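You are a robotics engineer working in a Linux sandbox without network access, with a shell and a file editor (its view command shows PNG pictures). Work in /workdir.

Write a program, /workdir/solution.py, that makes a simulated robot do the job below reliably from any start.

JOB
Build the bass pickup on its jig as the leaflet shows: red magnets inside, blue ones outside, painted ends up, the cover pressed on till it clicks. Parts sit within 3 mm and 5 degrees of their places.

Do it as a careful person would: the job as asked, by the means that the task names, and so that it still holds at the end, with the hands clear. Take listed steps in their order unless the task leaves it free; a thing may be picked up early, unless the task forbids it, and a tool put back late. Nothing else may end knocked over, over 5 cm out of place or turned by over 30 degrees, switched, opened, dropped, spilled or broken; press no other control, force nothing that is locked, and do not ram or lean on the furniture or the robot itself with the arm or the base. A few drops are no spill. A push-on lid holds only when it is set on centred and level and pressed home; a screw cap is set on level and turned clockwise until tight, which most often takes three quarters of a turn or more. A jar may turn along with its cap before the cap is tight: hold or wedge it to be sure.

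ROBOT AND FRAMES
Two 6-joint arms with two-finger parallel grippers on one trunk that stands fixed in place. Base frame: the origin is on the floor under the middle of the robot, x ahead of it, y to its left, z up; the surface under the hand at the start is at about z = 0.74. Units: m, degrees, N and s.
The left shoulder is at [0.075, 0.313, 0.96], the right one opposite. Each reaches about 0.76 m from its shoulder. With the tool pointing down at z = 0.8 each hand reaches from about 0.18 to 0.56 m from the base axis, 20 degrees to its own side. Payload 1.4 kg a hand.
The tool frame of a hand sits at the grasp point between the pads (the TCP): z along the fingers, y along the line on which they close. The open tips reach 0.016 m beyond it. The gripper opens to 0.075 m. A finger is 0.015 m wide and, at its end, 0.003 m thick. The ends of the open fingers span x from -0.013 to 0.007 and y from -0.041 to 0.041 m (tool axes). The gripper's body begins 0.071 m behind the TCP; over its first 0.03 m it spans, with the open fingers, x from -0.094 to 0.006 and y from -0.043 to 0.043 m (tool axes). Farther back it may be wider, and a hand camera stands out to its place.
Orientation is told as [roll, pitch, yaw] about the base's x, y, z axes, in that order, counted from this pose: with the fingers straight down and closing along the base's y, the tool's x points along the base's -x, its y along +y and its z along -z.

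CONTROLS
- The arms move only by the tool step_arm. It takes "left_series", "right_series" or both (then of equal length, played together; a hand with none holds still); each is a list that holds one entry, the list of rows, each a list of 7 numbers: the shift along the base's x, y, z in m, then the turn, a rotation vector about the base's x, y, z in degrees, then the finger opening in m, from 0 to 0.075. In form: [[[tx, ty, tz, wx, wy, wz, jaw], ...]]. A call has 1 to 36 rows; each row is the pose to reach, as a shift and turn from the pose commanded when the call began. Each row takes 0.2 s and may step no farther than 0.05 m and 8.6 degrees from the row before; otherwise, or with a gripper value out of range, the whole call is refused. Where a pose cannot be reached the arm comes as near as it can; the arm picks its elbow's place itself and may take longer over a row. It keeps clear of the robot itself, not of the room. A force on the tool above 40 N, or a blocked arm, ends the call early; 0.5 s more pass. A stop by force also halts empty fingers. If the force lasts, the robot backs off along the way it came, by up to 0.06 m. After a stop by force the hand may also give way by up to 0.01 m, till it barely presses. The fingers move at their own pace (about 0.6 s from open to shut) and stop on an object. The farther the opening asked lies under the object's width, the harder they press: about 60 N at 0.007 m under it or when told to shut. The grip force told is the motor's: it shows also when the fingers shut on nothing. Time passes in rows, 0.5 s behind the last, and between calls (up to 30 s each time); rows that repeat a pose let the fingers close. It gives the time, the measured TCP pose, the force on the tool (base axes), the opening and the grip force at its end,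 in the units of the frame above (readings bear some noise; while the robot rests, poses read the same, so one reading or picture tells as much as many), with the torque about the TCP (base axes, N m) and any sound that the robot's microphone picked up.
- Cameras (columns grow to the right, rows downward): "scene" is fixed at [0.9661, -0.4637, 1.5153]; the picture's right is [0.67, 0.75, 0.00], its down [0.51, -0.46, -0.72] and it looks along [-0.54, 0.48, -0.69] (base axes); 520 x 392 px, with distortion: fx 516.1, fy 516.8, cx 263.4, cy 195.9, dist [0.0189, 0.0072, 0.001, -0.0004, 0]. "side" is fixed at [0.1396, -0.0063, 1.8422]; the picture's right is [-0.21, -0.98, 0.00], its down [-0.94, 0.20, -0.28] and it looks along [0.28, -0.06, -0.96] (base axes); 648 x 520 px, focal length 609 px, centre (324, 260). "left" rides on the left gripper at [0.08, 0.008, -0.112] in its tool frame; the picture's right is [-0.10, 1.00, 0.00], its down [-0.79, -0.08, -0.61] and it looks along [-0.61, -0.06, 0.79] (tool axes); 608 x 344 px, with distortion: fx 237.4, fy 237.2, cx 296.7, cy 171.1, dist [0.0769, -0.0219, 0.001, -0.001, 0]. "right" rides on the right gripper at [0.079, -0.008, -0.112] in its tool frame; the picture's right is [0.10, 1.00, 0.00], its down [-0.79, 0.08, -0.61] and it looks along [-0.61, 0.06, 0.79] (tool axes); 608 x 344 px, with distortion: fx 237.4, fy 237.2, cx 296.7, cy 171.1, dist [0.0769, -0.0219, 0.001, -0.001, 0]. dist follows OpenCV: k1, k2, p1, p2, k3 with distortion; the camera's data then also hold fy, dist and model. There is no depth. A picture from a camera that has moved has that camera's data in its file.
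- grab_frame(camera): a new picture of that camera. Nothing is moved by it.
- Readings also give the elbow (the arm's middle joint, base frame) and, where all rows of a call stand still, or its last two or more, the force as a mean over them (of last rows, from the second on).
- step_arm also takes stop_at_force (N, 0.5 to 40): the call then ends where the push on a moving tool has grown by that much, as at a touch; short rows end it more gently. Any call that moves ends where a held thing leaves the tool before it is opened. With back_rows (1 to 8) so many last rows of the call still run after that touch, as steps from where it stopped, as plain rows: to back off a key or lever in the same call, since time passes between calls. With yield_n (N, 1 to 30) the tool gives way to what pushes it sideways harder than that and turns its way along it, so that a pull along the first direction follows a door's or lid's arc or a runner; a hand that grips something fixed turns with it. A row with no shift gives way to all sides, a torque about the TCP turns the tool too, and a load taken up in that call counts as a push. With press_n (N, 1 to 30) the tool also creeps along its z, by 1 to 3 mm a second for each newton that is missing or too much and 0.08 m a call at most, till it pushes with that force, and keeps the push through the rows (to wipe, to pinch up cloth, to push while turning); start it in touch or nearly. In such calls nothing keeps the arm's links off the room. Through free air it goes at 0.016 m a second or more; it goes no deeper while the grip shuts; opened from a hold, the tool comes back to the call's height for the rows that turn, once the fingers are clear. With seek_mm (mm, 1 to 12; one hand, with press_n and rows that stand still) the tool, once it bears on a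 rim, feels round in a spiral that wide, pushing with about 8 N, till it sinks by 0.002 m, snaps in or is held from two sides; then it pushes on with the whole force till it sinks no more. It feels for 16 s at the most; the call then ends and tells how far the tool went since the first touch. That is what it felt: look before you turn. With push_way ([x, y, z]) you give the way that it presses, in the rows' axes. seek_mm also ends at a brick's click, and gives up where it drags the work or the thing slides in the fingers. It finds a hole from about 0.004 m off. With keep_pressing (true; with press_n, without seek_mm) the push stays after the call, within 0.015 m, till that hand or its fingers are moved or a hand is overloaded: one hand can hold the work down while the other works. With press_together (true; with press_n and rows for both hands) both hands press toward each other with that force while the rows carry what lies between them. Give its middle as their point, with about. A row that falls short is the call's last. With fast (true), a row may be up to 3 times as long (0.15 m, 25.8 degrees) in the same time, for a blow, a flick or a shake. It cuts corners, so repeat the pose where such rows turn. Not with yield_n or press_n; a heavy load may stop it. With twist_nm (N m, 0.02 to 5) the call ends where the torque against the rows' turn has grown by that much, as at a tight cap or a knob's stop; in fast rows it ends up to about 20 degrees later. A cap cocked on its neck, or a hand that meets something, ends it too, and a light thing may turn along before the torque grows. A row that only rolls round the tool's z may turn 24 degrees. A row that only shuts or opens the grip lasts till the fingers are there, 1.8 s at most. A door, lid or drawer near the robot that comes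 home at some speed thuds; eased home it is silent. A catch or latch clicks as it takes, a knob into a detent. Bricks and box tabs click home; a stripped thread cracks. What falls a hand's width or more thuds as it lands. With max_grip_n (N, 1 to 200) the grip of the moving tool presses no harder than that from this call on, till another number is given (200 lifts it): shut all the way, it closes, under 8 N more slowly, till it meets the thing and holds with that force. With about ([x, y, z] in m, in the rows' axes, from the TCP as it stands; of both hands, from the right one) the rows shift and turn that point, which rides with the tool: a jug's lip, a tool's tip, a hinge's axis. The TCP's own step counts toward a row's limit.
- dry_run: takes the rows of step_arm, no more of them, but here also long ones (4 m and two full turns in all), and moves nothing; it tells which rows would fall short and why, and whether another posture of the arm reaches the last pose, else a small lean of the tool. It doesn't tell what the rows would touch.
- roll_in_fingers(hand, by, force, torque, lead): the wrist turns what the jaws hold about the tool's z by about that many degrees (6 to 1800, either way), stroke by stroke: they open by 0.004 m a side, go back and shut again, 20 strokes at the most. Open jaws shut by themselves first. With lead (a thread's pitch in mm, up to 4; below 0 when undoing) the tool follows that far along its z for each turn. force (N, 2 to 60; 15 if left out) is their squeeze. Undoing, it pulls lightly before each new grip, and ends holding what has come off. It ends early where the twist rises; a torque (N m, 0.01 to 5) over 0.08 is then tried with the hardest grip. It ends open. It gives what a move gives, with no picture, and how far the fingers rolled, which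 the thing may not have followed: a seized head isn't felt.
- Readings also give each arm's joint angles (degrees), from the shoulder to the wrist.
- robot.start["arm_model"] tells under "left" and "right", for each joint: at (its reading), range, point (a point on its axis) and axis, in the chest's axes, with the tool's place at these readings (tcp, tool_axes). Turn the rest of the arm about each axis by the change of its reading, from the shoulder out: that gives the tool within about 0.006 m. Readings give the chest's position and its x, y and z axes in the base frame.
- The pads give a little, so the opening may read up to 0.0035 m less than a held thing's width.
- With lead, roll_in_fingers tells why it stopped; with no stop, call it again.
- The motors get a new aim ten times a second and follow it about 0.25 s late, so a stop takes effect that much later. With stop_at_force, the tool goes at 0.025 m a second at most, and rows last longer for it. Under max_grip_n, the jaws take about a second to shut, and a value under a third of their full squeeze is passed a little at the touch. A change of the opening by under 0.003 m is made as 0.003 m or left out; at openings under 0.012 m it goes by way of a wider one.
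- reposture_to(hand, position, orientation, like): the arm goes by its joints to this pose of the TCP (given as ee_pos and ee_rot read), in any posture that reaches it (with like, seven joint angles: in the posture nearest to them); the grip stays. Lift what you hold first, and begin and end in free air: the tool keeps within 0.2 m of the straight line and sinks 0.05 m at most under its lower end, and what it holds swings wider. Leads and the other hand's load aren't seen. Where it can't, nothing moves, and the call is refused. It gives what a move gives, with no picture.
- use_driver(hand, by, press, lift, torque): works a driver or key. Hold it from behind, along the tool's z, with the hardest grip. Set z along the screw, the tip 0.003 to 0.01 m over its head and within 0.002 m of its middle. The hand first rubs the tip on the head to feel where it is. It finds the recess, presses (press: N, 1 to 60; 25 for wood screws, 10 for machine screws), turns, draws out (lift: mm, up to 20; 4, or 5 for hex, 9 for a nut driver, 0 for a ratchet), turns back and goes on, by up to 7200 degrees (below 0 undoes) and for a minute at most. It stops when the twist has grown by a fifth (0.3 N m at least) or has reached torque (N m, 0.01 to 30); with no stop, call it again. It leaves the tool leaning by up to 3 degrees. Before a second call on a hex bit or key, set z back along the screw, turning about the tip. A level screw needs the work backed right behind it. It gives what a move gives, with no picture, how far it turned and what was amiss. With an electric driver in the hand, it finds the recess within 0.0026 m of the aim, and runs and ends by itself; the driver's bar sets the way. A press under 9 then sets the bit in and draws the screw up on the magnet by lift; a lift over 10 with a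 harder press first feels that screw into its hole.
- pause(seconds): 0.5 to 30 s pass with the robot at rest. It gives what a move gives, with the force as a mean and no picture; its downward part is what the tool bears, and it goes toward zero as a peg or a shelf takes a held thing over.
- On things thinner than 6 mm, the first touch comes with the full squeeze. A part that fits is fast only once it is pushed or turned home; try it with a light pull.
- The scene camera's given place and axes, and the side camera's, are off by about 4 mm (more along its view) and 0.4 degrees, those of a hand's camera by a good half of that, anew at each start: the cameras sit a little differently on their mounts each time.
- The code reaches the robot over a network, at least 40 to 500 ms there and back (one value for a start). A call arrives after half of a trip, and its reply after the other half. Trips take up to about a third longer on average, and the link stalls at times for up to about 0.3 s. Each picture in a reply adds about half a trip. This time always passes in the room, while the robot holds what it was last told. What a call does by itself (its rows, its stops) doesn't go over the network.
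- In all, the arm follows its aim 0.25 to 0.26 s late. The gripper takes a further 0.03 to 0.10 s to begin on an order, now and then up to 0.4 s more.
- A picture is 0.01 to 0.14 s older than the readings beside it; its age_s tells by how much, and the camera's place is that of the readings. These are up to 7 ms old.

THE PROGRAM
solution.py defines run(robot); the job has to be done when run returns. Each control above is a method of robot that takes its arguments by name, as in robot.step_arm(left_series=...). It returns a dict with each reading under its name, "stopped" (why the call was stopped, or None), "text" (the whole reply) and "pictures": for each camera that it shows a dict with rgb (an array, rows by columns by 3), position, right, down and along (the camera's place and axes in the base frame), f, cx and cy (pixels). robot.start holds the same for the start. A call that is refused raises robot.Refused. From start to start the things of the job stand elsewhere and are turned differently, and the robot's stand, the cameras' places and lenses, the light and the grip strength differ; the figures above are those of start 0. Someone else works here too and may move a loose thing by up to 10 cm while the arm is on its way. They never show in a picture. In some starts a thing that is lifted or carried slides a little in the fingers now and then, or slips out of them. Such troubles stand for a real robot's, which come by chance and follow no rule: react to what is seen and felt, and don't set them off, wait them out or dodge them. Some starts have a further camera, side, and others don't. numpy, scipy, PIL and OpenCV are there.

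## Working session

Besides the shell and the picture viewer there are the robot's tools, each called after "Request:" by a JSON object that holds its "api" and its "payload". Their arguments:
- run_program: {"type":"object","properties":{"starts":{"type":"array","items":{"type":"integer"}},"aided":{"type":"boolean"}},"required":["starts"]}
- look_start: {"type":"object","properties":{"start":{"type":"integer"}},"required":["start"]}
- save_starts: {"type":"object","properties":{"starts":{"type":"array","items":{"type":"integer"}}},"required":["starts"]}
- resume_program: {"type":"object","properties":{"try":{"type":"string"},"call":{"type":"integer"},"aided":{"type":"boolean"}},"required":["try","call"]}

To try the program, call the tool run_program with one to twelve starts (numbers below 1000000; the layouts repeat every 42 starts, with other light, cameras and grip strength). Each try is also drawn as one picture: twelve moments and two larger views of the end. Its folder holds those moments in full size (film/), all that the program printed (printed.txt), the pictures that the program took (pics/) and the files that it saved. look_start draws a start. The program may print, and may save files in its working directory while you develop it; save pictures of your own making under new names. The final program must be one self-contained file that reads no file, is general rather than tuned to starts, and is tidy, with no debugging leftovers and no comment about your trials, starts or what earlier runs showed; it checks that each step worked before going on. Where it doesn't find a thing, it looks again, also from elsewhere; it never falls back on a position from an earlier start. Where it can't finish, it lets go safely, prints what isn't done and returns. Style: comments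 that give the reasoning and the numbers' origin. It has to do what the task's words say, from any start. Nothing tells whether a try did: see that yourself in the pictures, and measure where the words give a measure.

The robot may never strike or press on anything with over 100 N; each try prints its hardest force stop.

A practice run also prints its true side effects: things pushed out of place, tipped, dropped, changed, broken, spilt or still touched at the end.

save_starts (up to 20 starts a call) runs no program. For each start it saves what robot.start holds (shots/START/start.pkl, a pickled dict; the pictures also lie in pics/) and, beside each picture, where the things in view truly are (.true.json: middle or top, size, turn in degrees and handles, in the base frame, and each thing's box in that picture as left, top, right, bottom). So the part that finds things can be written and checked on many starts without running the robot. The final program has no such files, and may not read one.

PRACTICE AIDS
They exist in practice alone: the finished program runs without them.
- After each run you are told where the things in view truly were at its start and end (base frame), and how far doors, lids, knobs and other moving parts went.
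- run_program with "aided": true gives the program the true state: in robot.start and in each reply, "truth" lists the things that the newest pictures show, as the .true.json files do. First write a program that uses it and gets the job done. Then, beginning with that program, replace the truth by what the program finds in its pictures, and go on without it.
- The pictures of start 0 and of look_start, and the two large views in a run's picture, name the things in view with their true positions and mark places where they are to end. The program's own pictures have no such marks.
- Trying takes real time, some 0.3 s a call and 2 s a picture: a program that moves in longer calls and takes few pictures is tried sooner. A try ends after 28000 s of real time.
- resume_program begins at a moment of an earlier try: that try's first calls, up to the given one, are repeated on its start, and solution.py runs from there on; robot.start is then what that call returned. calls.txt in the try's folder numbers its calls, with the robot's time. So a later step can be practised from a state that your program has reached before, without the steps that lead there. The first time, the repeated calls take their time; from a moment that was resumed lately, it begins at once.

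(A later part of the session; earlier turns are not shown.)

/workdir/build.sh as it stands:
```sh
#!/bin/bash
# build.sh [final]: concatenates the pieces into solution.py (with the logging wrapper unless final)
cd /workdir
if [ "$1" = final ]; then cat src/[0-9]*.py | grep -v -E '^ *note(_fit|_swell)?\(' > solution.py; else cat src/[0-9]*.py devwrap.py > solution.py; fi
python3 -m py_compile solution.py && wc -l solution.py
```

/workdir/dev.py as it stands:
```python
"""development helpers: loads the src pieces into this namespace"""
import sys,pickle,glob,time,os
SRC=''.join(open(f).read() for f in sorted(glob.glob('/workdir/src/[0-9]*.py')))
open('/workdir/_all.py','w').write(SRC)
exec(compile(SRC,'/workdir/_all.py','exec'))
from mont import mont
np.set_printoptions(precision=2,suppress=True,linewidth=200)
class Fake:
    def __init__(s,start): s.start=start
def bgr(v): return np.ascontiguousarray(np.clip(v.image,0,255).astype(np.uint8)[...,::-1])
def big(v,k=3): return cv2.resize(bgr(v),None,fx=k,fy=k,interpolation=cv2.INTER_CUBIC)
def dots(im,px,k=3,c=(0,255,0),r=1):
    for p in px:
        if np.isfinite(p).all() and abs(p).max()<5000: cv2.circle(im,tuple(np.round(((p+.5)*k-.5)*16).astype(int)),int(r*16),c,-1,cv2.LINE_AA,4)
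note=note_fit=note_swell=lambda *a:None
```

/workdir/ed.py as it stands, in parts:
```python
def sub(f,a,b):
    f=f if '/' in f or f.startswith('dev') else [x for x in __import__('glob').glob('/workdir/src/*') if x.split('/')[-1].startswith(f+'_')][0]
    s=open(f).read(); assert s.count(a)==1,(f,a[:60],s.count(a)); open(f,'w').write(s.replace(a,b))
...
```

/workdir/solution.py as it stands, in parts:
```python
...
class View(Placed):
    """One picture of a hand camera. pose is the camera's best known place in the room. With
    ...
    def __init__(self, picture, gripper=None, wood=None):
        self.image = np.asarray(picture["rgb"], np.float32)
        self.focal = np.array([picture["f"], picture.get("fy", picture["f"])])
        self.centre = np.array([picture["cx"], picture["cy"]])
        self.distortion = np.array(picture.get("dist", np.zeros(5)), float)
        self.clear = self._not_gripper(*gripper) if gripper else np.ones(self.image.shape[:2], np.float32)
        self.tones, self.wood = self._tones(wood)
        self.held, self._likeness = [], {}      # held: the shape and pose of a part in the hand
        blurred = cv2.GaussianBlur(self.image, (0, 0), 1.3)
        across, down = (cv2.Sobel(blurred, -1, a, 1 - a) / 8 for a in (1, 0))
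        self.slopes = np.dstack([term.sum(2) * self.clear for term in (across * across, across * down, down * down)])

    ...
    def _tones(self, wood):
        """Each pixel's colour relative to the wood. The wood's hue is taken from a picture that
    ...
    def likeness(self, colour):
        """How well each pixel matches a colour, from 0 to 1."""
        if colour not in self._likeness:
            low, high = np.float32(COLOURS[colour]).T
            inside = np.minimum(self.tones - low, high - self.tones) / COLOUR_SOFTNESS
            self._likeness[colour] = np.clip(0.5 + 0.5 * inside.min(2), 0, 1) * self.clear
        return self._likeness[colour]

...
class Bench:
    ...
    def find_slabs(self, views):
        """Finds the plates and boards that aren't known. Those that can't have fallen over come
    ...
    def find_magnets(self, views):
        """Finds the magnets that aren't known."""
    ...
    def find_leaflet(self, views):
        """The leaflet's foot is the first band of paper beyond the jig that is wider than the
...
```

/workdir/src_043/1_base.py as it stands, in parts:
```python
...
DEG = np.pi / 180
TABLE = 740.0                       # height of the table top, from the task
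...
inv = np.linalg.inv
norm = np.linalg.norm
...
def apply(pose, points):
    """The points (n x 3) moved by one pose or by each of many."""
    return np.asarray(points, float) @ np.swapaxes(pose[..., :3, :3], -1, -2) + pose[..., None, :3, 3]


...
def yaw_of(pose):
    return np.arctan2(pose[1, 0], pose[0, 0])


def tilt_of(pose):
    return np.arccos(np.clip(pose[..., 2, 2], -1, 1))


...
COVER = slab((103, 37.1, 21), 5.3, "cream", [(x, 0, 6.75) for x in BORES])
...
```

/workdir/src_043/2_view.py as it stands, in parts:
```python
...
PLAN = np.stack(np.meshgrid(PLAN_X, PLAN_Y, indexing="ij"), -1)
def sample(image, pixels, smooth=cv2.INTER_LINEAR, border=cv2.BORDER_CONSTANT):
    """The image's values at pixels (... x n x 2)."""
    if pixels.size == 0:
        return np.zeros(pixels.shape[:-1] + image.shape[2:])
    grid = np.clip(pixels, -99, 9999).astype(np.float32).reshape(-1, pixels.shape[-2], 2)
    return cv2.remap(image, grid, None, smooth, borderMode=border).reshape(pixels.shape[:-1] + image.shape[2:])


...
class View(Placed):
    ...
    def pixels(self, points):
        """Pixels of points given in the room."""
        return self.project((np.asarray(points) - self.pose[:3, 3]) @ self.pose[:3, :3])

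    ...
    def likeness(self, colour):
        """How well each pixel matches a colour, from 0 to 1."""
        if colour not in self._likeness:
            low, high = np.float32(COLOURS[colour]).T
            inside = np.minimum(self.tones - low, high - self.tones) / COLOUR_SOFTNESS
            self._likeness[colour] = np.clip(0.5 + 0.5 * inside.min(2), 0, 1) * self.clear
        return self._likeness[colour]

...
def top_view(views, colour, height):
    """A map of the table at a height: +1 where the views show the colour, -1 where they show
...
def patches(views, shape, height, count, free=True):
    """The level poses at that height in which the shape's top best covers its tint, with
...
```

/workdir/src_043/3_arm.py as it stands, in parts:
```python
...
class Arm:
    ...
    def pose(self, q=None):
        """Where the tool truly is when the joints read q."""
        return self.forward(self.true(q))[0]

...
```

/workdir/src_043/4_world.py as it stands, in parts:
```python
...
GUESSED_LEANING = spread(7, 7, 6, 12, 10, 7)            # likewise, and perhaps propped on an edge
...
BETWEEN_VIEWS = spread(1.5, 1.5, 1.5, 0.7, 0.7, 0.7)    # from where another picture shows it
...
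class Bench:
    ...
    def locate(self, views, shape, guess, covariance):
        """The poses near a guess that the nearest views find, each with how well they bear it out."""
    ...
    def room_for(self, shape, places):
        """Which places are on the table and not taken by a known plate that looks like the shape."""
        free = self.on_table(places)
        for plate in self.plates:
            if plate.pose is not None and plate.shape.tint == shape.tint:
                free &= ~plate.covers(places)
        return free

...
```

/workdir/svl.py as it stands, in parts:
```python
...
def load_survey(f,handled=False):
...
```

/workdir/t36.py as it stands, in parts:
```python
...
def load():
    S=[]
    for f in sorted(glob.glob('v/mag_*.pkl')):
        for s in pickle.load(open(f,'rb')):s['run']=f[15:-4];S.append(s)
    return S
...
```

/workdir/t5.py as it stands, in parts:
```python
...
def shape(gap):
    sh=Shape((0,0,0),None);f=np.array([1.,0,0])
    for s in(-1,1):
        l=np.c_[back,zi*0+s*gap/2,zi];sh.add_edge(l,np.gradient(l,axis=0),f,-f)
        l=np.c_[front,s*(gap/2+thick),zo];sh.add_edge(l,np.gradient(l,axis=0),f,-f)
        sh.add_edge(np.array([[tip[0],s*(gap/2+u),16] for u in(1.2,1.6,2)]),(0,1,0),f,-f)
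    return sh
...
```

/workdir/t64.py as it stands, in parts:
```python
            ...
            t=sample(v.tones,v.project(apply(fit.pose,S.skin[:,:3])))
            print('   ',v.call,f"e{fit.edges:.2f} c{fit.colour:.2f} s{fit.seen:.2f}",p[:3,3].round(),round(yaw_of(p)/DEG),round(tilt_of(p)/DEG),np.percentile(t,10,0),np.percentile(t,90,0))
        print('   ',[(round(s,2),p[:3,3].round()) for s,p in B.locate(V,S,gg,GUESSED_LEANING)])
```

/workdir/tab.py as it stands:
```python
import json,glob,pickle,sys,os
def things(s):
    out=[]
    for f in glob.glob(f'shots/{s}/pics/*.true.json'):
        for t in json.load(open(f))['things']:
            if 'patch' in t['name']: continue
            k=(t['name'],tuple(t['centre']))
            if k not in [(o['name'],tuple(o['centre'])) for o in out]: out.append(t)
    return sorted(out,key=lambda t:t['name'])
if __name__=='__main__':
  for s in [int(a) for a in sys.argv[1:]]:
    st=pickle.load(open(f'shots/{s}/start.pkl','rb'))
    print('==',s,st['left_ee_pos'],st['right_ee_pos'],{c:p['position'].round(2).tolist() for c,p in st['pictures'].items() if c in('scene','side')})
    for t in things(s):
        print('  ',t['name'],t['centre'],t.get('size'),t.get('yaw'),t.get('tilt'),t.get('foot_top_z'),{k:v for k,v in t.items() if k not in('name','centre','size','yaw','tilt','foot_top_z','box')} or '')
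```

View /workdir/v/m.png

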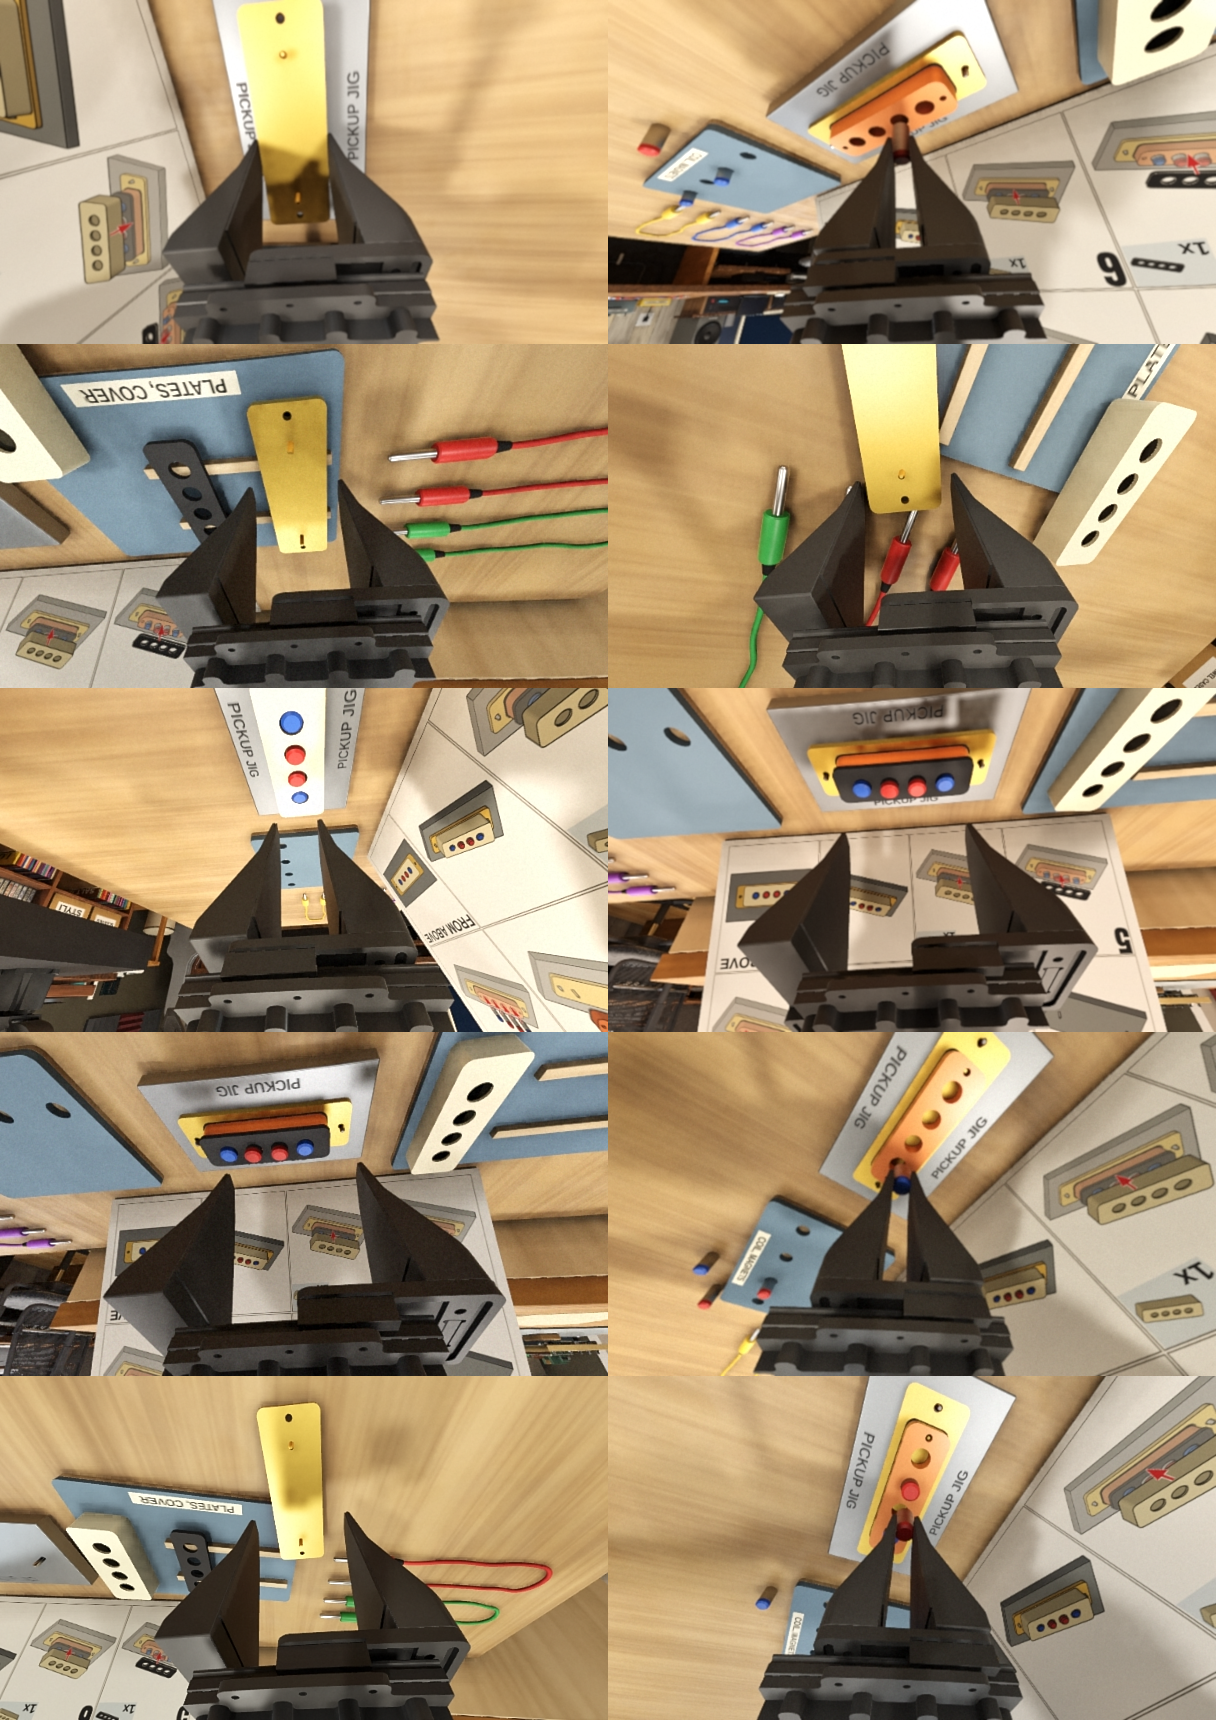

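```bash
cd /workdir && cat svl.py; echo ------; cat t51.py; echo ------; ls runs/043_start230/surveys; ls -d runs/04[1-3]*/surveys | wc -l; cat ed.py; ls src; cat mk_truth.py | head -30; grep -n "likeness\|colour_at" src/*.py | cut -c1-170
```

```text
"""loads a pickled survey into a Bench and Views of the present src"""
from dev import *
_logs={}
def load_survey(f,handled=False):
    D=pickle.load(open(f,'rb'));run=f.split('/')[-3]
    if run not in _logs:_logs.clear();_logs[run]=pickle.load(open(f'/workdir/runs/{run}/log.pkl','rb'))
    L=_logs[run];B=Bench();views=[]
    for t,(pose,former,kind) in zip([B.jig]+B.boards+B.plates+B.magnets,D['things']):
        t.former=(former[0] if former else None) if isinstance(former,list) else former
        if t in B.plates and handled and t.former is not None:t.postures=POSTURES.get(t.shape.colour,t.postures)
        if kind=='lying':t.shape=LYING_MAGNET[t.shape.colour]
        if pose is not None:B.put(t,pose,SEATED)
    if D['leaflet']:B.leaflet=Thing('leaflet',Shape(D['leaflet'][1],None));B.put(B.leaflet,D['leaflet'][0],SEATED)
    for d in D['views']:
        p=list(L[d['call']][2]['pictures'].values())[0];v=View(dict(p,rgb=cv2.imdecode(p['rgb'],1)),None,d['wood'])
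        v.clear=np.unpackbits(d['clear']).reshape(v.clear.shape).astype(np.float32);v.slopes*=v.clear[...,None];v.tones,_=v._tones(d['wood']);v.pose=d['pose'];v.call=d['call'];views.append(v)
        B.belief.add(v,spread(1,1,1,.2,.2,.2))
    return B,views
------
"""t51.py out glob...: what is found in the pickled surveys"""
from svl import *
out={}
for f in sorted(sum([glob.glob(g) for g in sys.argv[2:]],[])):
    B,V=load_survey(f);t0=time.time();was={t for t in B.known()}
    B.find_all(V) if hasattr(B,'find_all') else (B.find_slabs(V),B.leaflet or B.find_leaflet(V),B.find_magnets(V))
    out[f]=[(t.name,t.shape.kind,t in was,t.pose) for t in B.plates+B.boards+B.magnets]
    print(f[5:-4].replace('/surveys/',' '),len(V),f"{time.time()-t0:.0f}s",*[f"{n[:2]}?" if p is None else f"{n[0]}{k[0]}{p[:3,3].round().astype(int)}{yaw_of(p)/DEG:.0f}" for n,k,w,p in out[f] if not w and (p is None or k=='lying')],flush=True)
    pickle.dump(out,open(sys.argv[1],'wb'))
------
0015.pkl
36
def sub(f,a,b):
    f=f if '/' in f or f.startswith('dev') else [x for x in __import__('glob').glob('/workdir/src/*') if x.split('/')[-1].startswith(f+'_')][0]
    s=open(f).read(); assert s.count(a)==1,(f,a[:60],s.count(a)); open(f,'w').write(s.replace(a,b))
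def between(f,a,b,new):
    """replaces from the start of a up to (not including) b; b=None: to the end"""
    f=f if '/' in f or f.startswith('dev') else [x for x in __import__('glob').glob('/workdir/src/*') if x.split('/')[-1].startswith(f+'_')][0]
    s=open(f).read(); assert s.count(a)==1,(f,a[:60],s.count(a)); i=s.index(a); j=len(s) if b is None else s.index(b,i+1); open(f,'w').write(s[:i]+new+s[j:])
1_base.py
2_view.py
2b_belief.py
3_arm.py
4_world.py
5_plan.py
6_job.py
"""truth.pkl: per layout the full poses (tilt direction found by least penetration)"""
from dev import *
from tab import things
import json
out={}
for s in range(42):
    T=things(s);allt=[t for f in glob.glob(f'shots/{s}/pics/*.true.json') for t in json.load(open(f))['things']]
    J=[]
    for t in allt:
        x,y=np.array(t['centre'][:2])*1000
        d={'pickup jig':(0,0),'plate board':(0,215),'magnet board':(0,-215),'pickup leaflet':(164,0),'red patch lead':(10,509),'yellow patch lead':(10,-509)}.get(t['name'])
        if d:J.append((x-d[0],y-d[1]))
    jx,jy=np.median(J,0);jx=round((jx-20)/50)*50+20;jy=round(jy/50)*50
    P={'jig':flat(jx,jy,740,-np.pi/2),'plate board':flat(jx,jy+215,740,-np.pi/2),'magnet board':flat(jx,jy-215,740,-np.pi/2)}
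    for t in T:
        if t['name'] in P:P[t['name']]=flat(*np.array(t['centre'][:2])*1000,740,t['yaw']*DEG)
    boxes=[]
    for n,sh in(('jig',JIG),('plate board',PLATE_BOARD),('magnet board',MAGNET_BOARD)):
        boxes.append((P[n],np.array([0,0,sh.size[2]/2]),sh.size/2))
        for x,y,l,w,h in sh.posts:boxes.append((P[n],np.array([x,y,sh.size[2]+h/2]),np.array([l,w,h])/2))
    def sdf(p):
        d=p[:,2]-740
        for Q,c,h in boxes:
            e=np.abs(apply(inv(Q),p)-c)-h;d=np.minimum(d,norm(e.clip(0),axis=1)+e.max(1).clip(max=0))
        return d
    o=''
    for n,k,sh,H in(('brass baseplate','baseplate',BASEPLATE,15),('copper coil','coil',COIL,14),('top plate','top plate',TOP_PLATE,4),('pickup cover','cover',COVER,21)):
        t=[t for t in T if t['name']==n][0];c=np.array(t['centre'])*1000;tilt=(t.get('tilt') or 0)*DEG;best=None
        g=np.array([(x,y,0) for x in np.linspace(-1,1,40)*(sh.size[0]/2-1.5) for y in np.linspace(-1,1,14)*(sh.size[1]/2-.5)])
        for a in np.arange(0,360,5)*DEG:
src/2_view.py:56:        self.held, self._likeness = [], {}      # held: the shape and pose of a part in the hand
src/2_view.py:108:    def likeness(self, colour):
src/2_view.py:110:        if colour not in self._likeness:
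src/2_view.py:113:            self._likeness[colour] = np.clip(0.5 + 0.5 * inside.min(2), 0, 1) * self.clear
src/2_view.py:114:        return self._likeness[colour]
src/2_view.py:171:    def colour_at(self, colour, poses, points):
src/2_view.py:174:        return sample(self.likeness(colour), self.project(apply(poses, points))).mean(-1)
src/2_view.py:192:            inside, outside = (self.colour_at(shape.tint, poses, self.facing(surface, middle, blockers))
src/2_view.py:222:        colour = self.colour_at(shape.tint, pose, self.facing(shape.skin, pose, blockers))
src/2_view.py:238:        likeness = self.likeness(colour)
src/2_view.py:239:        count, labels, boxes, middles = cv2.connectedComponentsWithStats((likeness > 0.5).astype(np.uint8))
src/2_view.py:263:        total += sample(1.3 * view.likeness(colour) - 0.7 * view.likeness("wood") - 0.3 * view.clear, pixels)
src/4_world.py:106:                pose, wood = view.pose @ fit.pose, view.colour_at("wood", fit.pose, view.facing(JIG.halo, fit.pose, ()))
src/4_world.py:218:                    steel = [other.colour_at("steel", inv(other.pose) @ poses, shape.skin[:, :3])
src/4_world.py:219:                             - other.colour_at("steel", inv(other.pose) @ poses, shape.halo[:, :3])
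```

```bash
cd /workdir && cp -r src src_044 && python - <<'E'
from ed import *
sub('2','''        blurred = cv2.GaussianBlur(self.image, (0, 0), 1.3)
''','''        blurred = cv2.GaussianBlur(self.image, (0, 0), 1.3)
        self.burnt = np.float32(blurred.max(2) > 248)       # the top level is 255, less the grain
''')
sub('2','''        """How well each pixel matches a colour, from 0 to 1."""
''','''        """How well each pixel matches a colour, from 0 to 1. One that is burnt out by glare only
        tells that its true colour is no bluer and no darker; if that suits, it matches by half."""
''')
sub('2','''            self._likeness[colour] = np.clip(0.5 + 0.5 * inside.min(2), 0, 1) * self.clear
''','''            possible = self.burnt * (self.tones[..., 1] > low[1]) * (self.tones[..., 3] < high[3])
            self._likeness[colour] = np.clip(0.5 + 0.5 * inside.min(2), 0.5 * possible, 1) * self.clear
''')
E
cat dev.py | head -20
cat > t75.py <<'E'
"""t75.py out gain old|new glob...: first surveys under extra exposure"""
from svl import *
import svl
gain,old=float(sys.argv[2]),sys.argv[3]=='old'
oi=View.__init__
def init(self,picture,gripper=None,wood=None):
    oi(self,dict(picture,rgb=np.clip(picture['rgb']*np.float32(gain),0,255)),gripper,wood)
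    if old:self.burnt=self.burnt*0
View.__init__=init
out={}
for f in sorted(sum([glob.glob(g) for g in sys.argv[4:]],[])):
    B,V=load_survey(f);t0=time.time()
    for v in V:
        w=v.wood+[0,0,np.log(gain)];v.tones,_=v._tones(w)
    B.find_slabs(V);B.leaflet or B.find_leaflet(V);B.find_magnets(V)
    out[f]=[(t.name,t.shape.kind,t.pose) for t in B.plates+B.boards+B.magnets+[B.leaflet]]
    print(f,V[0].wood.round(2),V[-1].wood.round(2),f"{time.time()-t0:.0f}s",[n for n,k,p in out[f] if p is None],flush=True)
    pickle.dump(out,open(sys.argv[1],'wb'))
E
./build.sh final >/dev/null; cp solution.py /tmp/new_solution.py; cp frozen/solution_044.py solution.py 2>/dev/null || ls -la frozen
(OMP_NUM_THREADS=1 python t75.py o_125_old.pkl 1.25 old 'runs/04[1-3]*/surveys/001*.pkl' > o_125_old.txt 2>&1 &
OMP_NUM_THREADS=1 python t75.py o_125_new.pkl 1.25 new 'runs/04[1-3]*/surveys/001*.pkl' > o_125_new.txt 2>&1 & ) ; sleep 500; paste -d'\n' o_125_old.txt o_125_new.txt
```

```text
"""development helpers: loads the src pieces into this namespace"""
import sys,pickle,glob,time,os
SRC=''.join(open(f).read() for f in sorted(glob.glob('/workdir/src/[0-9]*.py')))
open('/workdir/_all.py','w').write(SRC)
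exec(compile(SRC,'/workdir/_all.py','exec'))
from mont import mont
np.set_printoptions(precision=2,suppress=True,linewidth=200)
class Fake:
    def __init__(s,start): s.start=start
def bgr(v): return np.ascontiguousarray(np.clip(v.image,0,255).astype(np.uint8)[...,::-1])
def big(v,k=3): return cv2.resize(bgr(v),None,fx=k,fy=k,interpolation=cv2.INTER_CUBIC)
def dots(im,px,k=3,c=(0,255,0),r=1):
    for p in px:
        if np.isfinite(p).all() and abs(p).max()<5000: cv2.circle(im,tuple(np.round(((p+.5)*k-.5)*16).astype(int)),int(r*16),c,-1,cv2.LINE_AA,4)
note=note_fit=note_swell=lambda *a:None
runs/041_start200/surveys/0015.pkl [ 0.24 -0.44  5.2 ] [ 0.23 -0.42  5.23] 12s []
runs/041_start200/surveys/0015.pkl [ 0.24 -0.44  5.2 ] [ 0.23 -0.42  5.23] 12s []
runs/041_start201/surveys/0015.pkl [ 0.21 -0.41  5.11] [ 0.21 -0.42  5.24] 11s []
runs/041_start201/surveys/0015.pkl [ 0.21 -0.41  5.11] [ 0.21 -0.42  5.24] 12s []
runs/041_start202/surveys/0015.pkl [ 0.15 -0.33  5.3 ] [ 0.18 -0.35  5.37] 13s []
runs/041_start202/surveys/0015.pkl [ 0.15 -0.33  5.3 ] [ 0.18 -0.35  5.37] 13s []
runs/041_start203/surveys/0015.pkl [ 0.16 -0.36  5.33] [ 0.19 -0.38  5.3 ] 13s []
runs/041_start203/surveys/0015.pkl [ 0.16 -0.36  5.33] [ 0.19 -0.38  5.3 ] 13s []
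runs/041_start204/surveys/0015.pkl [ 0.25 -0.37  5.15] [ 0.23 -0.42  5.2 ] 12s []
runs/041_start204/surveys/0015.pkl [ 0.25 -0.37  5.15] [ 0.23 -0.42  5.2 ] 12s []
runs/041_start205/surveys/0015.pkl [ 0.23 -0.42  5.16] [ 0.24 -0.43  5.28] 11s ['coil']
runs/041_start205/surveys/0015.pkl [ 0.23 -0.42  5.16] [ 0.24 -0.43  5.28] 11s []
runs/041_start206/surveys/0015.pkl [ 0.22 -0.45  5.18] [ 0.17 -0.35  5.3 ] 11s []
runs/041_start206/surveys/0015.pkl [ 0.22 -0.45  5.18] [ 0.17 -0.35  5.3 ] 11s []
runs/041_start207/surveys/0015.pkl [ 0.19 -0.32  5.24] [ 0.21 -0.37  5.22] 12s []
runs/041_start207/surveys/0015.pkl [ 0.19 -0.32  5.24] [ 0.21 -0.37  5.22] 12s []
runs/041_start208/surveys/0015.pkl [ 0.19 -0.43  5.11] [ 0.19 -0.4   5.23] 13s []
runs/041_start208/surveys/0015.pkl [ 0.19 -0.43  5.11] [ 0.19 -0.4   5.23] 12s []
runs/041_start209/surveys/0015.pkl [ 0.24 -0.38  5.1 ] [ 0.16 -0.31  5.12] 12s []
runs/041_start209/surveys/0015.pkl [ 0.24 -0.38  5.1 ] [ 0.16 -0.31  5.12] 11s []
runs/041_start210/surveys/0015.pkl [ 0.18 -0.36  5.23] [ 0.23 -0.41  5.25] 12s []
runs/041_start210/surveys/0015.pkl [ 0.18 -0.36  5.23] [ 0.23 -0.41  5.25] 13s []
runs/041_start211/surveys/0015.pkl [ 0.2  -0.4   5.28] [ 0.23 -0.4   5.2 ] 11s []
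runs/041_start211/surveys/0015.pkl [ 0.2  -0.4   5.28] [ 0.23 -0.4   5.2 ] 12s []
runs/042_start212/surveys/0015.pkl [ 0.17 -0.36  5.32] [ 0.19 -0.36  5.25] 13s []
runs/042_start212/surveys/0015.pkl [ 0.17 -0.36  5.32] [ 0.19 -0.36  5.25] 12s []
runs/042_start213/surveys/0015.pkl [ 0.22 -0.42  5.14] [ 0.23 -0.43  5.3 ] 12s []
runs/042_start213/surveys/0015.pkl [ 0.22 -0.42  5.14] [ 0.23 -0.43  5.3 ] 12s []
runs/042_start214/surveys/0015.pkl [ 0.2  -0.36  5.24] [ 0.19 -0.36  5.31] 12s []
runs/042_start214/surveys/0015.pkl [ 0.2  -0.36  5.24] [ 0.19 -0.36  5.31] 12s []
runs/042_start215/surveys/0015.pkl [ 0.19 -0.39  5.12] [ 0.2  -0.4   5.21] 11s []
runs/042_start215/surveys/0015.pkl [ 0.19 -0.39  5.12] [ 0.2  -0.4   5.21] 12s []
runs/042_start216/surveys/0015.pkl [ 0.2  -0.38  5.16] [ 0.22 -0.38  5.2 ] 10s []
runs/042_start216/surveys/0015.pkl [ 0.2  -0.38  5.16] [ 0.22 -0.38  5.2 ] 10s []
runs/042_start217/surveys/0015.pkl [ 0.23 -0.41  5.06] [ 0.2  -0.37  5.34] 9s []
runs/042_start217/surveys/0015.pkl [ 0.23 -0.41  5.06] [ 0.2  -0.37  5.34] 9s []
runs/042_start218/surveys/0015.pkl [ 0.18 -0.38  4.95] [ 0.17 -0.34  5.13] 11s []
runs/042_start218/surveys/0015.pkl [ 0.18 -0.38  4.95] [ 0.17 -0.34  5.13] 12s []
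runs/042_start219/surveys/0015.pkl [ 0.21 -0.4   5.1 ] [ 0.18 -0.37  5.16] 12s []
runs/042_start219/surveys/0015.pkl [ 0.21 -0.4   5.1 ] [ 0.18 -0.37  5.16] 13s []
runs/042_start220/surveys/0015.pkl [ 0.21 -0.41  5.15] [ 0.2  -0.38  5.33] 11s []
runs/042_start220/surveys/0015.pkl [ 0.21 -0.41  5.15] [ 0.2  -0.38  5.33] 12s []
runs/042_start221/surveys/0015.pkl [ 0.2  -0.37  5.2 ] [ 0.19 -0.37  5.29] 12s []
runs/042_start221/surveys/0015.pkl [ 0.2  -0.37  5.2 ] [ 0.19 -0.37  5.29] 13s []
runs/042_start222/surveys/0015.pkl [ 0.19 -0.37  5.1 ] [ 0.27 -0.39  5.09] 12s []
runs/042_start222/surveys/0015.pkl [ 0.19 -0.37  5.1 ] [ 0.27 -0.39  5.09] 12s []
runs/042_start223/surveys/0015.pkl [ 0.16 -0.4   5.16] [ 0.21 -0.39  5.27] 13s []
runs/042_start223/surveys/0015.pkl [ 0.16 -0.4   5.16] [ 0.21 -0.39  5.27] 13s []
runs/043_start224/surveys/0015.pkl [ 0.17 -0.38  5.21] [ 0.24 -0.42  5.17] 13s []
runs/043_start224/surveys/0015.pkl [ 0.17 -0.38  5.21] [ 0.24 -0.42  5.17] 13s []
runs/043_start225/surveys/0015.pkl [ 0.18 -0.39  5.09] [ 0.19 -0.36  5.25] 13s []
runs/043_start225/surveys/0015.pkl [ 0.18 -0.39  5.09] [ 0.19 -0.36  5.25] 13s []
runs/043_start226/surveys/0015.pkl [ 0.26 -0.45  5.12] [ 0.22 -0.41  5.25] 13s ['cover']
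runs/043_start226/surveys/0015.pkl [ 0.26 -0.45  5.12] [ 0.22 -0.41  5.25] 13s []
runs/043_start227/surveys/0015.pkl [ 0.19 -0.35  5.22] [ 0.2  -0.35  5.17] 13s []
runs/043_start227/surveys/0015.pkl [ 0.19 -0.35  5.22] [ 0.2  -0.35  5.17] 13s []
runs/043_start228/surveys/0015.pkl [ 0.24 -0.44  5.13] [ 0.2  -0.39  5.38] 13s []
runs/043_start228/surveys/0015.pkl [ 0.24 -0.44  5.13] [ 0.2  -0.39  5.38] 13s []
runs/043_start229/surveys/0015.pkl [ 0.26 -0.45  5.08] [ 0.23 -0.43  5.17] 14s []
runs/043_start229/surveys/0015.pkl [ 0.26 -0.45  5.08] [ 0.23 -0.43  5.17] 13s []
runs/043_start230/surveys/0015.pkl [ 0.18 -0.35  5.4 ] [ 0.2  -0.36  5.38] 13s ['coil']
runs/043_start230/surveys/0015.pkl [ 0.18 -0.35  5.4 ] [ 0.2  -0.36  5.38] 12s []
runs/043_start231/surveys/0015.pkl [ 0.2  -0.36  5.24] [ 0.18 -0.34  5.21] 12s []
runs/043_start231/surveys/0015.pkl [ 0.2  -0.36  5.24] [ 0.18 -0.34  5.21] 12s []
runs/043_start232/surveys/0015.pkl [ 0.25 -0.43  5.18] [ 0.23 -0.42  5.14] 13s ['cover']
runs/043_start232/surveys/0015.pkl [ 0.25 -0.43  5.18] [ 0.23 -0.42  5.14] 13s ['cover']
runs/043_start233/surveys/0015.pkl [ 0.18 -0.39  5.22] [ 0.21 -0.39  5.18] 13s ['cover']
runs/043_start233/surveys/0015.pkl [ 0.18 -0.39  5.22] [ 0.21 -0.39  5.18] 12s ['cover']
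runs/043_start234/surveys/0015.pkl [ 0.13 -0.32  5.26] [ 0.18 -0.34  5.26] 13s []
runs/043_start234/surveys/0015.pkl [ 0.13 -0.32  5.26] [ 0.18 -0.34  5.26] 13s []
runs/043_start235/surveys/0015.pkl [ 0.17 -0.33  5.26] [ 0.23 -0.37  5.29] 12s []
runs/043_start235/surveys/0015.pkl [ 0.17 -0.33  5.26] [ 0.23 -0.37  5.29] 12s []
```

```bash
cd /workdir && (OMP_NUM_THREADS=1 python t75.py o_100_old.pkl 1.0 old 'runs/04[1-3]*/surveys/*.pkl' > o_100_old.txt 2>&1 &
OMP_NUM_THREADS=1 python t75.py o_100_new.pkl 1.0 new 'runs/04[1-3]*/surveys/*.pkl' > o_100_new.txt 2>&1 & ) ; ls runs/04[1-3]*/surveys/*.pkl | wc -l; sleep 570; wc -l o_100_*.txt
```

```text
51
  45 o_100_new.txt
  45 o_100_old.txt
  90 total
```

```bash
cd /workdir && while pgrep -f t75.py >/dev/null; do sleep 3; done; cat > t76.py <<'E'
import pickle,sys,numpy as np
ref=pickle.load(open('o_100_old.pkl','rb'))
for n in sys.argv[1:]:
    o=pickle.load(open(n,'rb'));print('==',n,len(o));ds=[]
    for f,T in o.items():
        for i,(name,kind,p) in enumerate(T):
            cands=[q for m,k,q in ref[f] if m==name and q is not None]
            if p is None or not cands:
                if (p is None)!=(ref[f][i][2] is None):print(f,name,'missing' if p is None else 'extra')
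                continue
            d=min(np.linalg.norm((p-q)[:3,3]) for q in cands);ds.append(d)
            if d>(4 if name!='leaflet' else 15):print(f,name,round(d,1))
    print('median',np.median(ds).round(2))
E
python t76.py o_100_new.pkl o_125_old.pkl o_125_new.pkl; grep -v "\[\]" o_100_old.txt | cut -c1-140
```

```text
== o_100_new.pkl 51
median 0.0
== o_125_old.pkl 36
runs/041_start202/surveys/0015.pkl coil 7.4
runs/041_start205/surveys/0015.pkl coil missing
runs/043_start226/surveys/0015.pkl cover missing
runs/043_start228/surveys/0015.pkl coil 492.0
runs/043_start230/surveys/0015.pkl coil missing
runs/043_start232/surveys/0015.pkl cover missing
runs/043_start233/surveys/0015.pkl cover missing
median 0.22
== o_125_new.pkl 36
runs/043_start232/surveys/0015.pkl cover missing
runs/043_start233/surveys/0015.pkl cover missing
median 0.18
```

```bash
cd /workdir && cat > t77.py <<'E'
from svl import *
gain=1.25
oi=View.__init__
def init(self,picture,gripper=None,wood=None):
    oi(self,dict(picture,rgb=np.clip(picture['rgb']*np.float32(gain),0,255)),gripper,wood)
View.__init__=init
ref=pickle.load(open('o_100_old.pkl','rb'));rows=[]
for f in ['runs/043_start232/surveys/0015.pkl','runs/043_start233/surveys/0015.pkl']:
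    B,V=load_survey(f);P=ref[f][3][2];row=[];row2=[]
    for v in V[:3]:
        v.tones,_=v._tones(v.wood+[0,0,np.log(gain)])
        px=v.pixels(apply(P,COVER.skin[:,:3]));t=sample(v.tones,px[None])[0];im=sample(v.image,px[None])[0]
        fit=v.fit(COVER,inv(v.pose)@P,BETWEEN_VIEWS)
        print(f,np.median(im,0),np.median(t,0),sample(v.likeness('cream'),px[None]).mean(),sample(v.likeness('wood'),px[None]).mean(),f"e{fit.edges:.2f} c{fit.colour:.2f} s{fit.seen:.2f}")
        row.append(bgr(v));row2.append(np.dstack([v.likeness('cream')*255]*3).astype(np.uint8))
    rows+=[np.hstack(row),np.hstack(row2)]
    print([g[:3,3] for g in patches(V,COVER,TABLE+11,3)],P[:3,3])
cv2.imwrite('v/m.png',np.vstack(rows))
E
python t77.py
```

```text
runs/043_start232/surveys/0015.pkl [255.   254.82 223.97] [-0.24  0.3   0.    0.37] 0.24884754 0.0 e0.99 c0.47 s0.58
runs/043_start232/surveys/0015.pkl [255.   255.   233.29] [-0.25  0.34 -0.02  0.3 ] 0.3029078 0.0 e1.00 c0.47 s0.75
runs/043_start232/surveys/0015.pkl [255.   255.   223.79] [-0.24  0.3  -0.05  0.36] 0.5020866 0.0 e1.00 c0.50 s1.00
[array([662., 282., 751.]), array([766., 204., 751.]), array([660., 182., 751.])] [503.91 222.61 747.82]
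runs/043_start233/surveys/0015.pkl [255.   255.   253.83] [-0.18  0.38  0.07  0.32] 0.40122753 0.0 e1.00 c0.47 s0.90
runs/043_start233/surveys/0015.pkl [255.   255.   246.54] [-0.18  0.36  0.05  0.3 ] 0.31534523 0.0 e0.98 c0.43 s0.76
runs/043_start233/surveys/0015.pkl [255.   255.   244.24] [-0.18  0.34  0.04  0.32] 0.49320894 0.0 e0.98 c0.49 s1.00
[array([554., 200., 751.]), array([560., 266., 751.]), array([556., 170., 751.])] [402.74 207.85 745.97]
```

View /workdir/v/m.png

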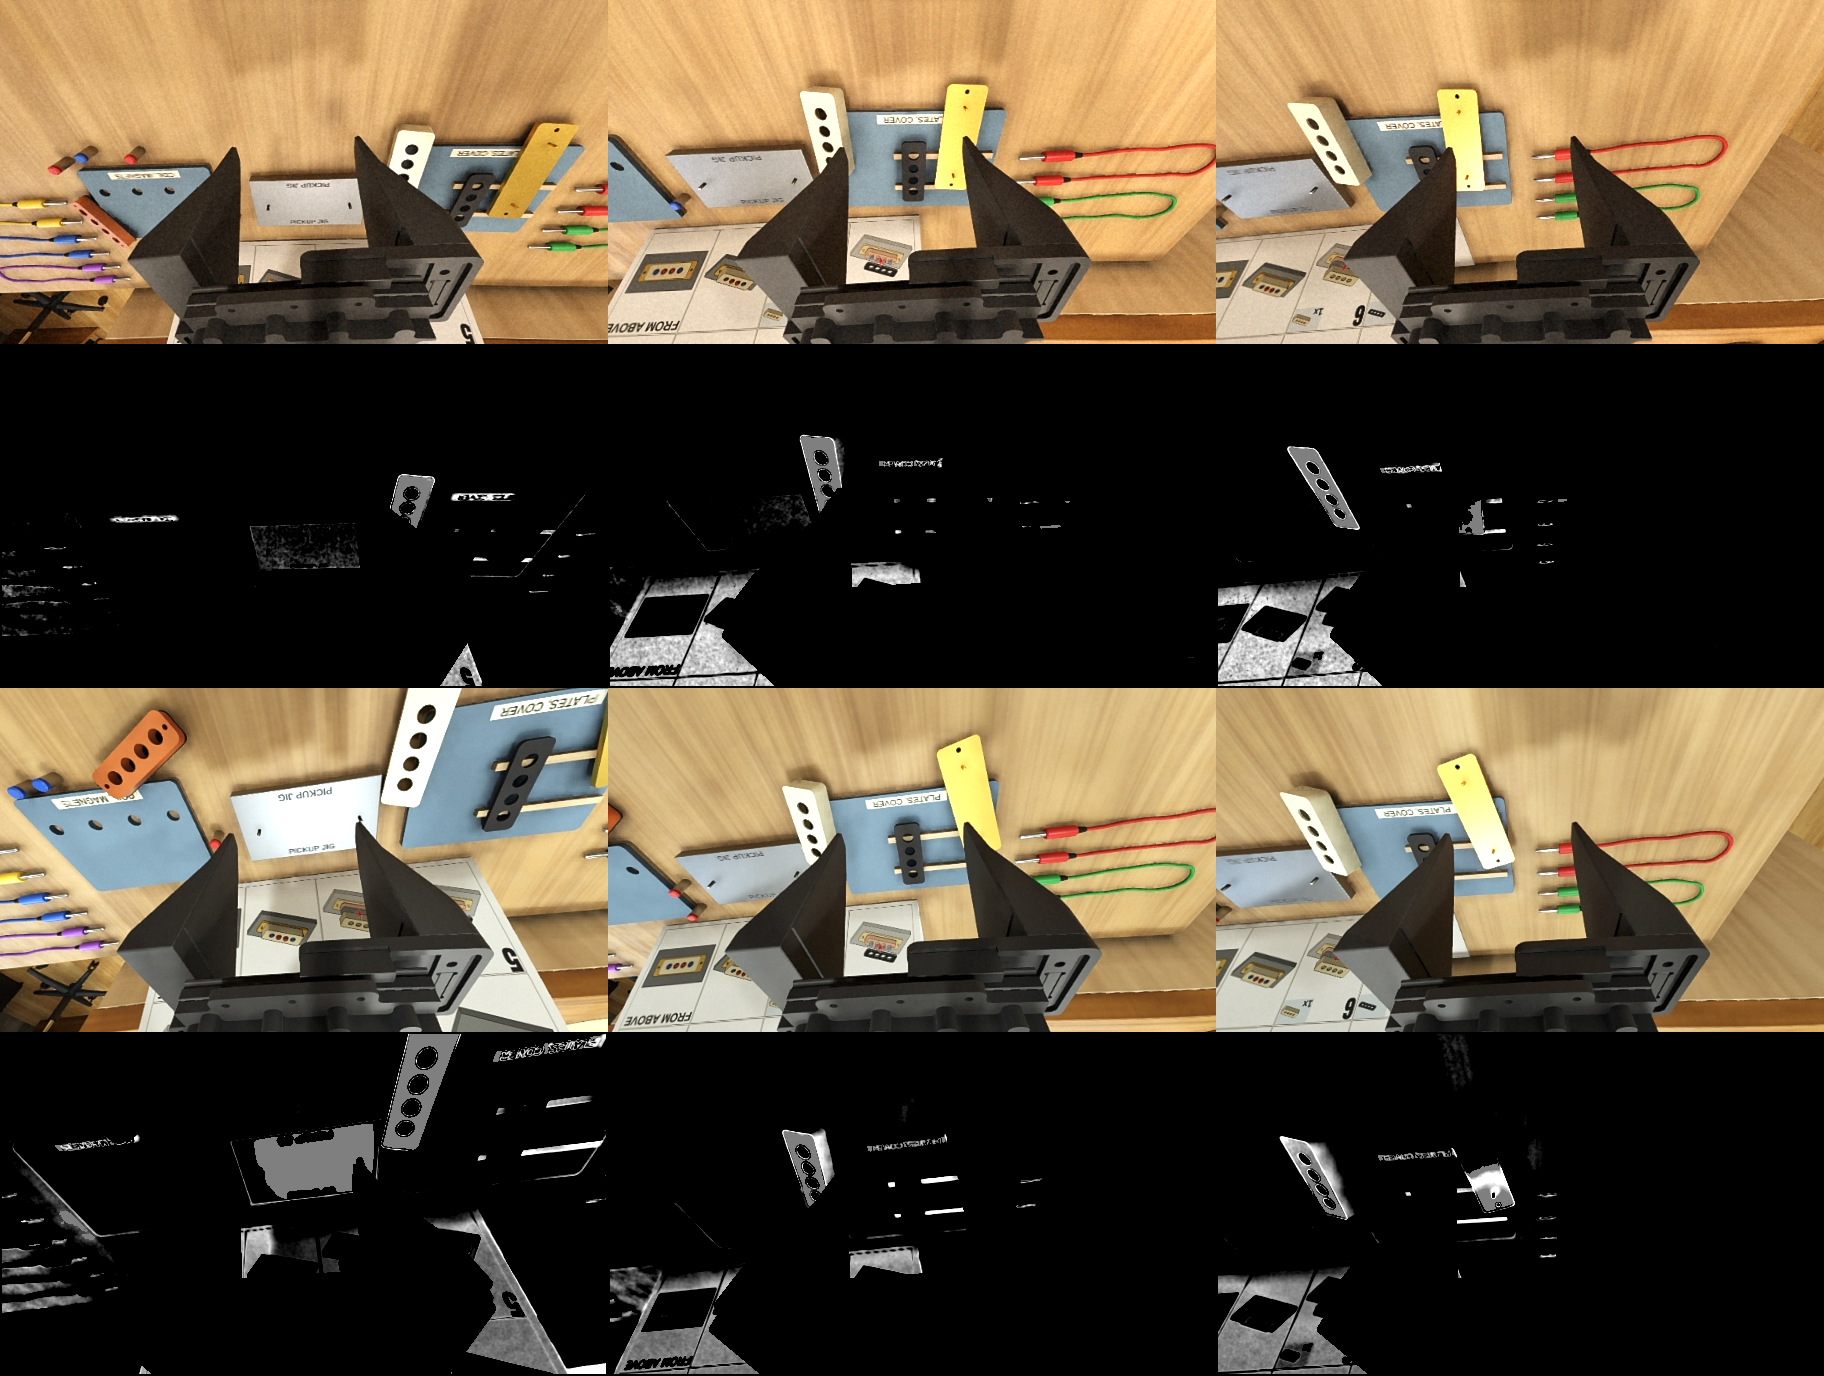

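```bash
cd /workdir && sed 's/B.find_slabs(V);B.leaflet or B.find_leaflet(V);/B.find_slabs(V);B.leaflet or B.find_leaflet(V);B.find_slabs(V);/' t75.py > t78.py && python t78.py o_x.pkl 1.25 new runs/043_start232/surveys/0015.pkl runs/043_start233/surveys/0015.pkl && python t76.py o_x.pkl && ./build.sh final && python t70.py; awk 'length>120' solution.py | wc -l; diff frozen/solution_044.py solution.py
```

```text
runs/043_start232/surveys/0015.pkl [ 0.25 -0.43  5.18] [ 0.23 -0.42  5.14] 11s ['cover']
runs/043_start233/surveys/0015.pkl [ 0.18 -0.39  5.22] [ 0.21 -0.39  5.18] 10s ['cover']
== o_x.pkl 2
runs/043_start232/surveys/0015.pkl cover missing
runs/043_start233/surveys/0015.pkl cover missing
median 0.26
2007 solution.py
0
384a385
>         self.burnt = np.float32(blurred.max(2) > 248)       # the top level is 255, less the grain
436c437,438
<         """How well each pixel matches a colour, from 0 to 1."""
---
>         """How well each pixel matches a colour, from 0 to 1. One that is burnt out by glare only
>         tells that its true colour is no bluer and no darker; if that suits, it matches by half."""
440c442,443
<             self._likeness[colour] = np.clip(0.5 + 0.5 * inside.min(2), 0, 1) * self.clear
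---
>             possible = self.burnt * (self.tones[..., 1] > low[1]) * (self.tones[..., 3] < high[3])
>             self._likeness[colour] = np.clip(0.5 + 0.5 * inside.min(2), 0.5 * possible, 1) * self.clear
```

```bash
cd /workdir && cat > t79.py <<'E'
from svl import *
gain=1.25
oi=View.__init__
def init(self,picture,gripper=None,wood=None):
    oi(self,dict(picture,rgb=np.clip(picture['rgb']*np.float32(gain),0,255)),gripper,wood)
View.__init__=init
ref=pickle.load(open('o_100_old.pkl','rb'));rows=[]
for f in ['runs/043_start232/surveys/0015.pkl','runs/043_start233/surveys/0015.pkl']:
    B,V=load_survey(f);P=ref[f][3][2]
    for v in V:v.tones,_=v._tones(v.wood+[0,0,np.log(gain)])
    B.find_slabs(V);B.find_leaflet(V)
    print(B.leaflet.pose[:3,3],B.leaflet.shape.size)
    cells=np.dstack([PLAN,np.full(PLAN.shape[:2],TABLE)]);free=B.room_for(COVER,cells)
    G=patches(V,COVER,TABLE+11,6,free);print([(g[:2,3],round(yaw_of(g)/DEG)) for g in G],P[:3,3],yaw_of(P)/DEG,tilt_of(P)/DEG)
    for g in G[:3]:print([(round(s,2),p[:3,3].round()) for s,p in B.locate(V,COVER,g,GUESSED_LEANING)])
    plan=np.where(free,top_view(V,'cream',TABLE+32),-1);rows.append(((plan+1)*127).astype(np.uint8))
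cv2.imwrite('v/m.png',cv2.resize(np.vstack(rows),None,fx=2,fy=2))
E
python t79.py
```

```text
[731.41 113.   707.12] [150. 446. 320.]
[(array([646., 244.]), -90), (array([646., 214.]), -90), (array([648., 184.]), -90), (array([502., 220.]), -180), (array([648., 154.]), -90), (array([650., 274.]), -98)] [503.91 222.61 747.82] 177.18451005848178 14.559069092455353
[(np.float64(0.11), array([642., 244., 755.]))]
[(np.float64(0.12), array([639., 222., 757.]))]
[]
[625.41  92.   707.12] [150. 452. 320.]
[(array([722., 372.]), -82), (array([544., 200.]), -90), (array([544., 230.]), -90), (array([542., 170.]), -90), (array([694., 338.]), -180), (array([726., 342.]), -82)] [402.74 207.85 745.97] -8.537281871504785 18.836097278739455
[]
[]
[(np.float64(0.1), array([565., 243., 755.]))]
```

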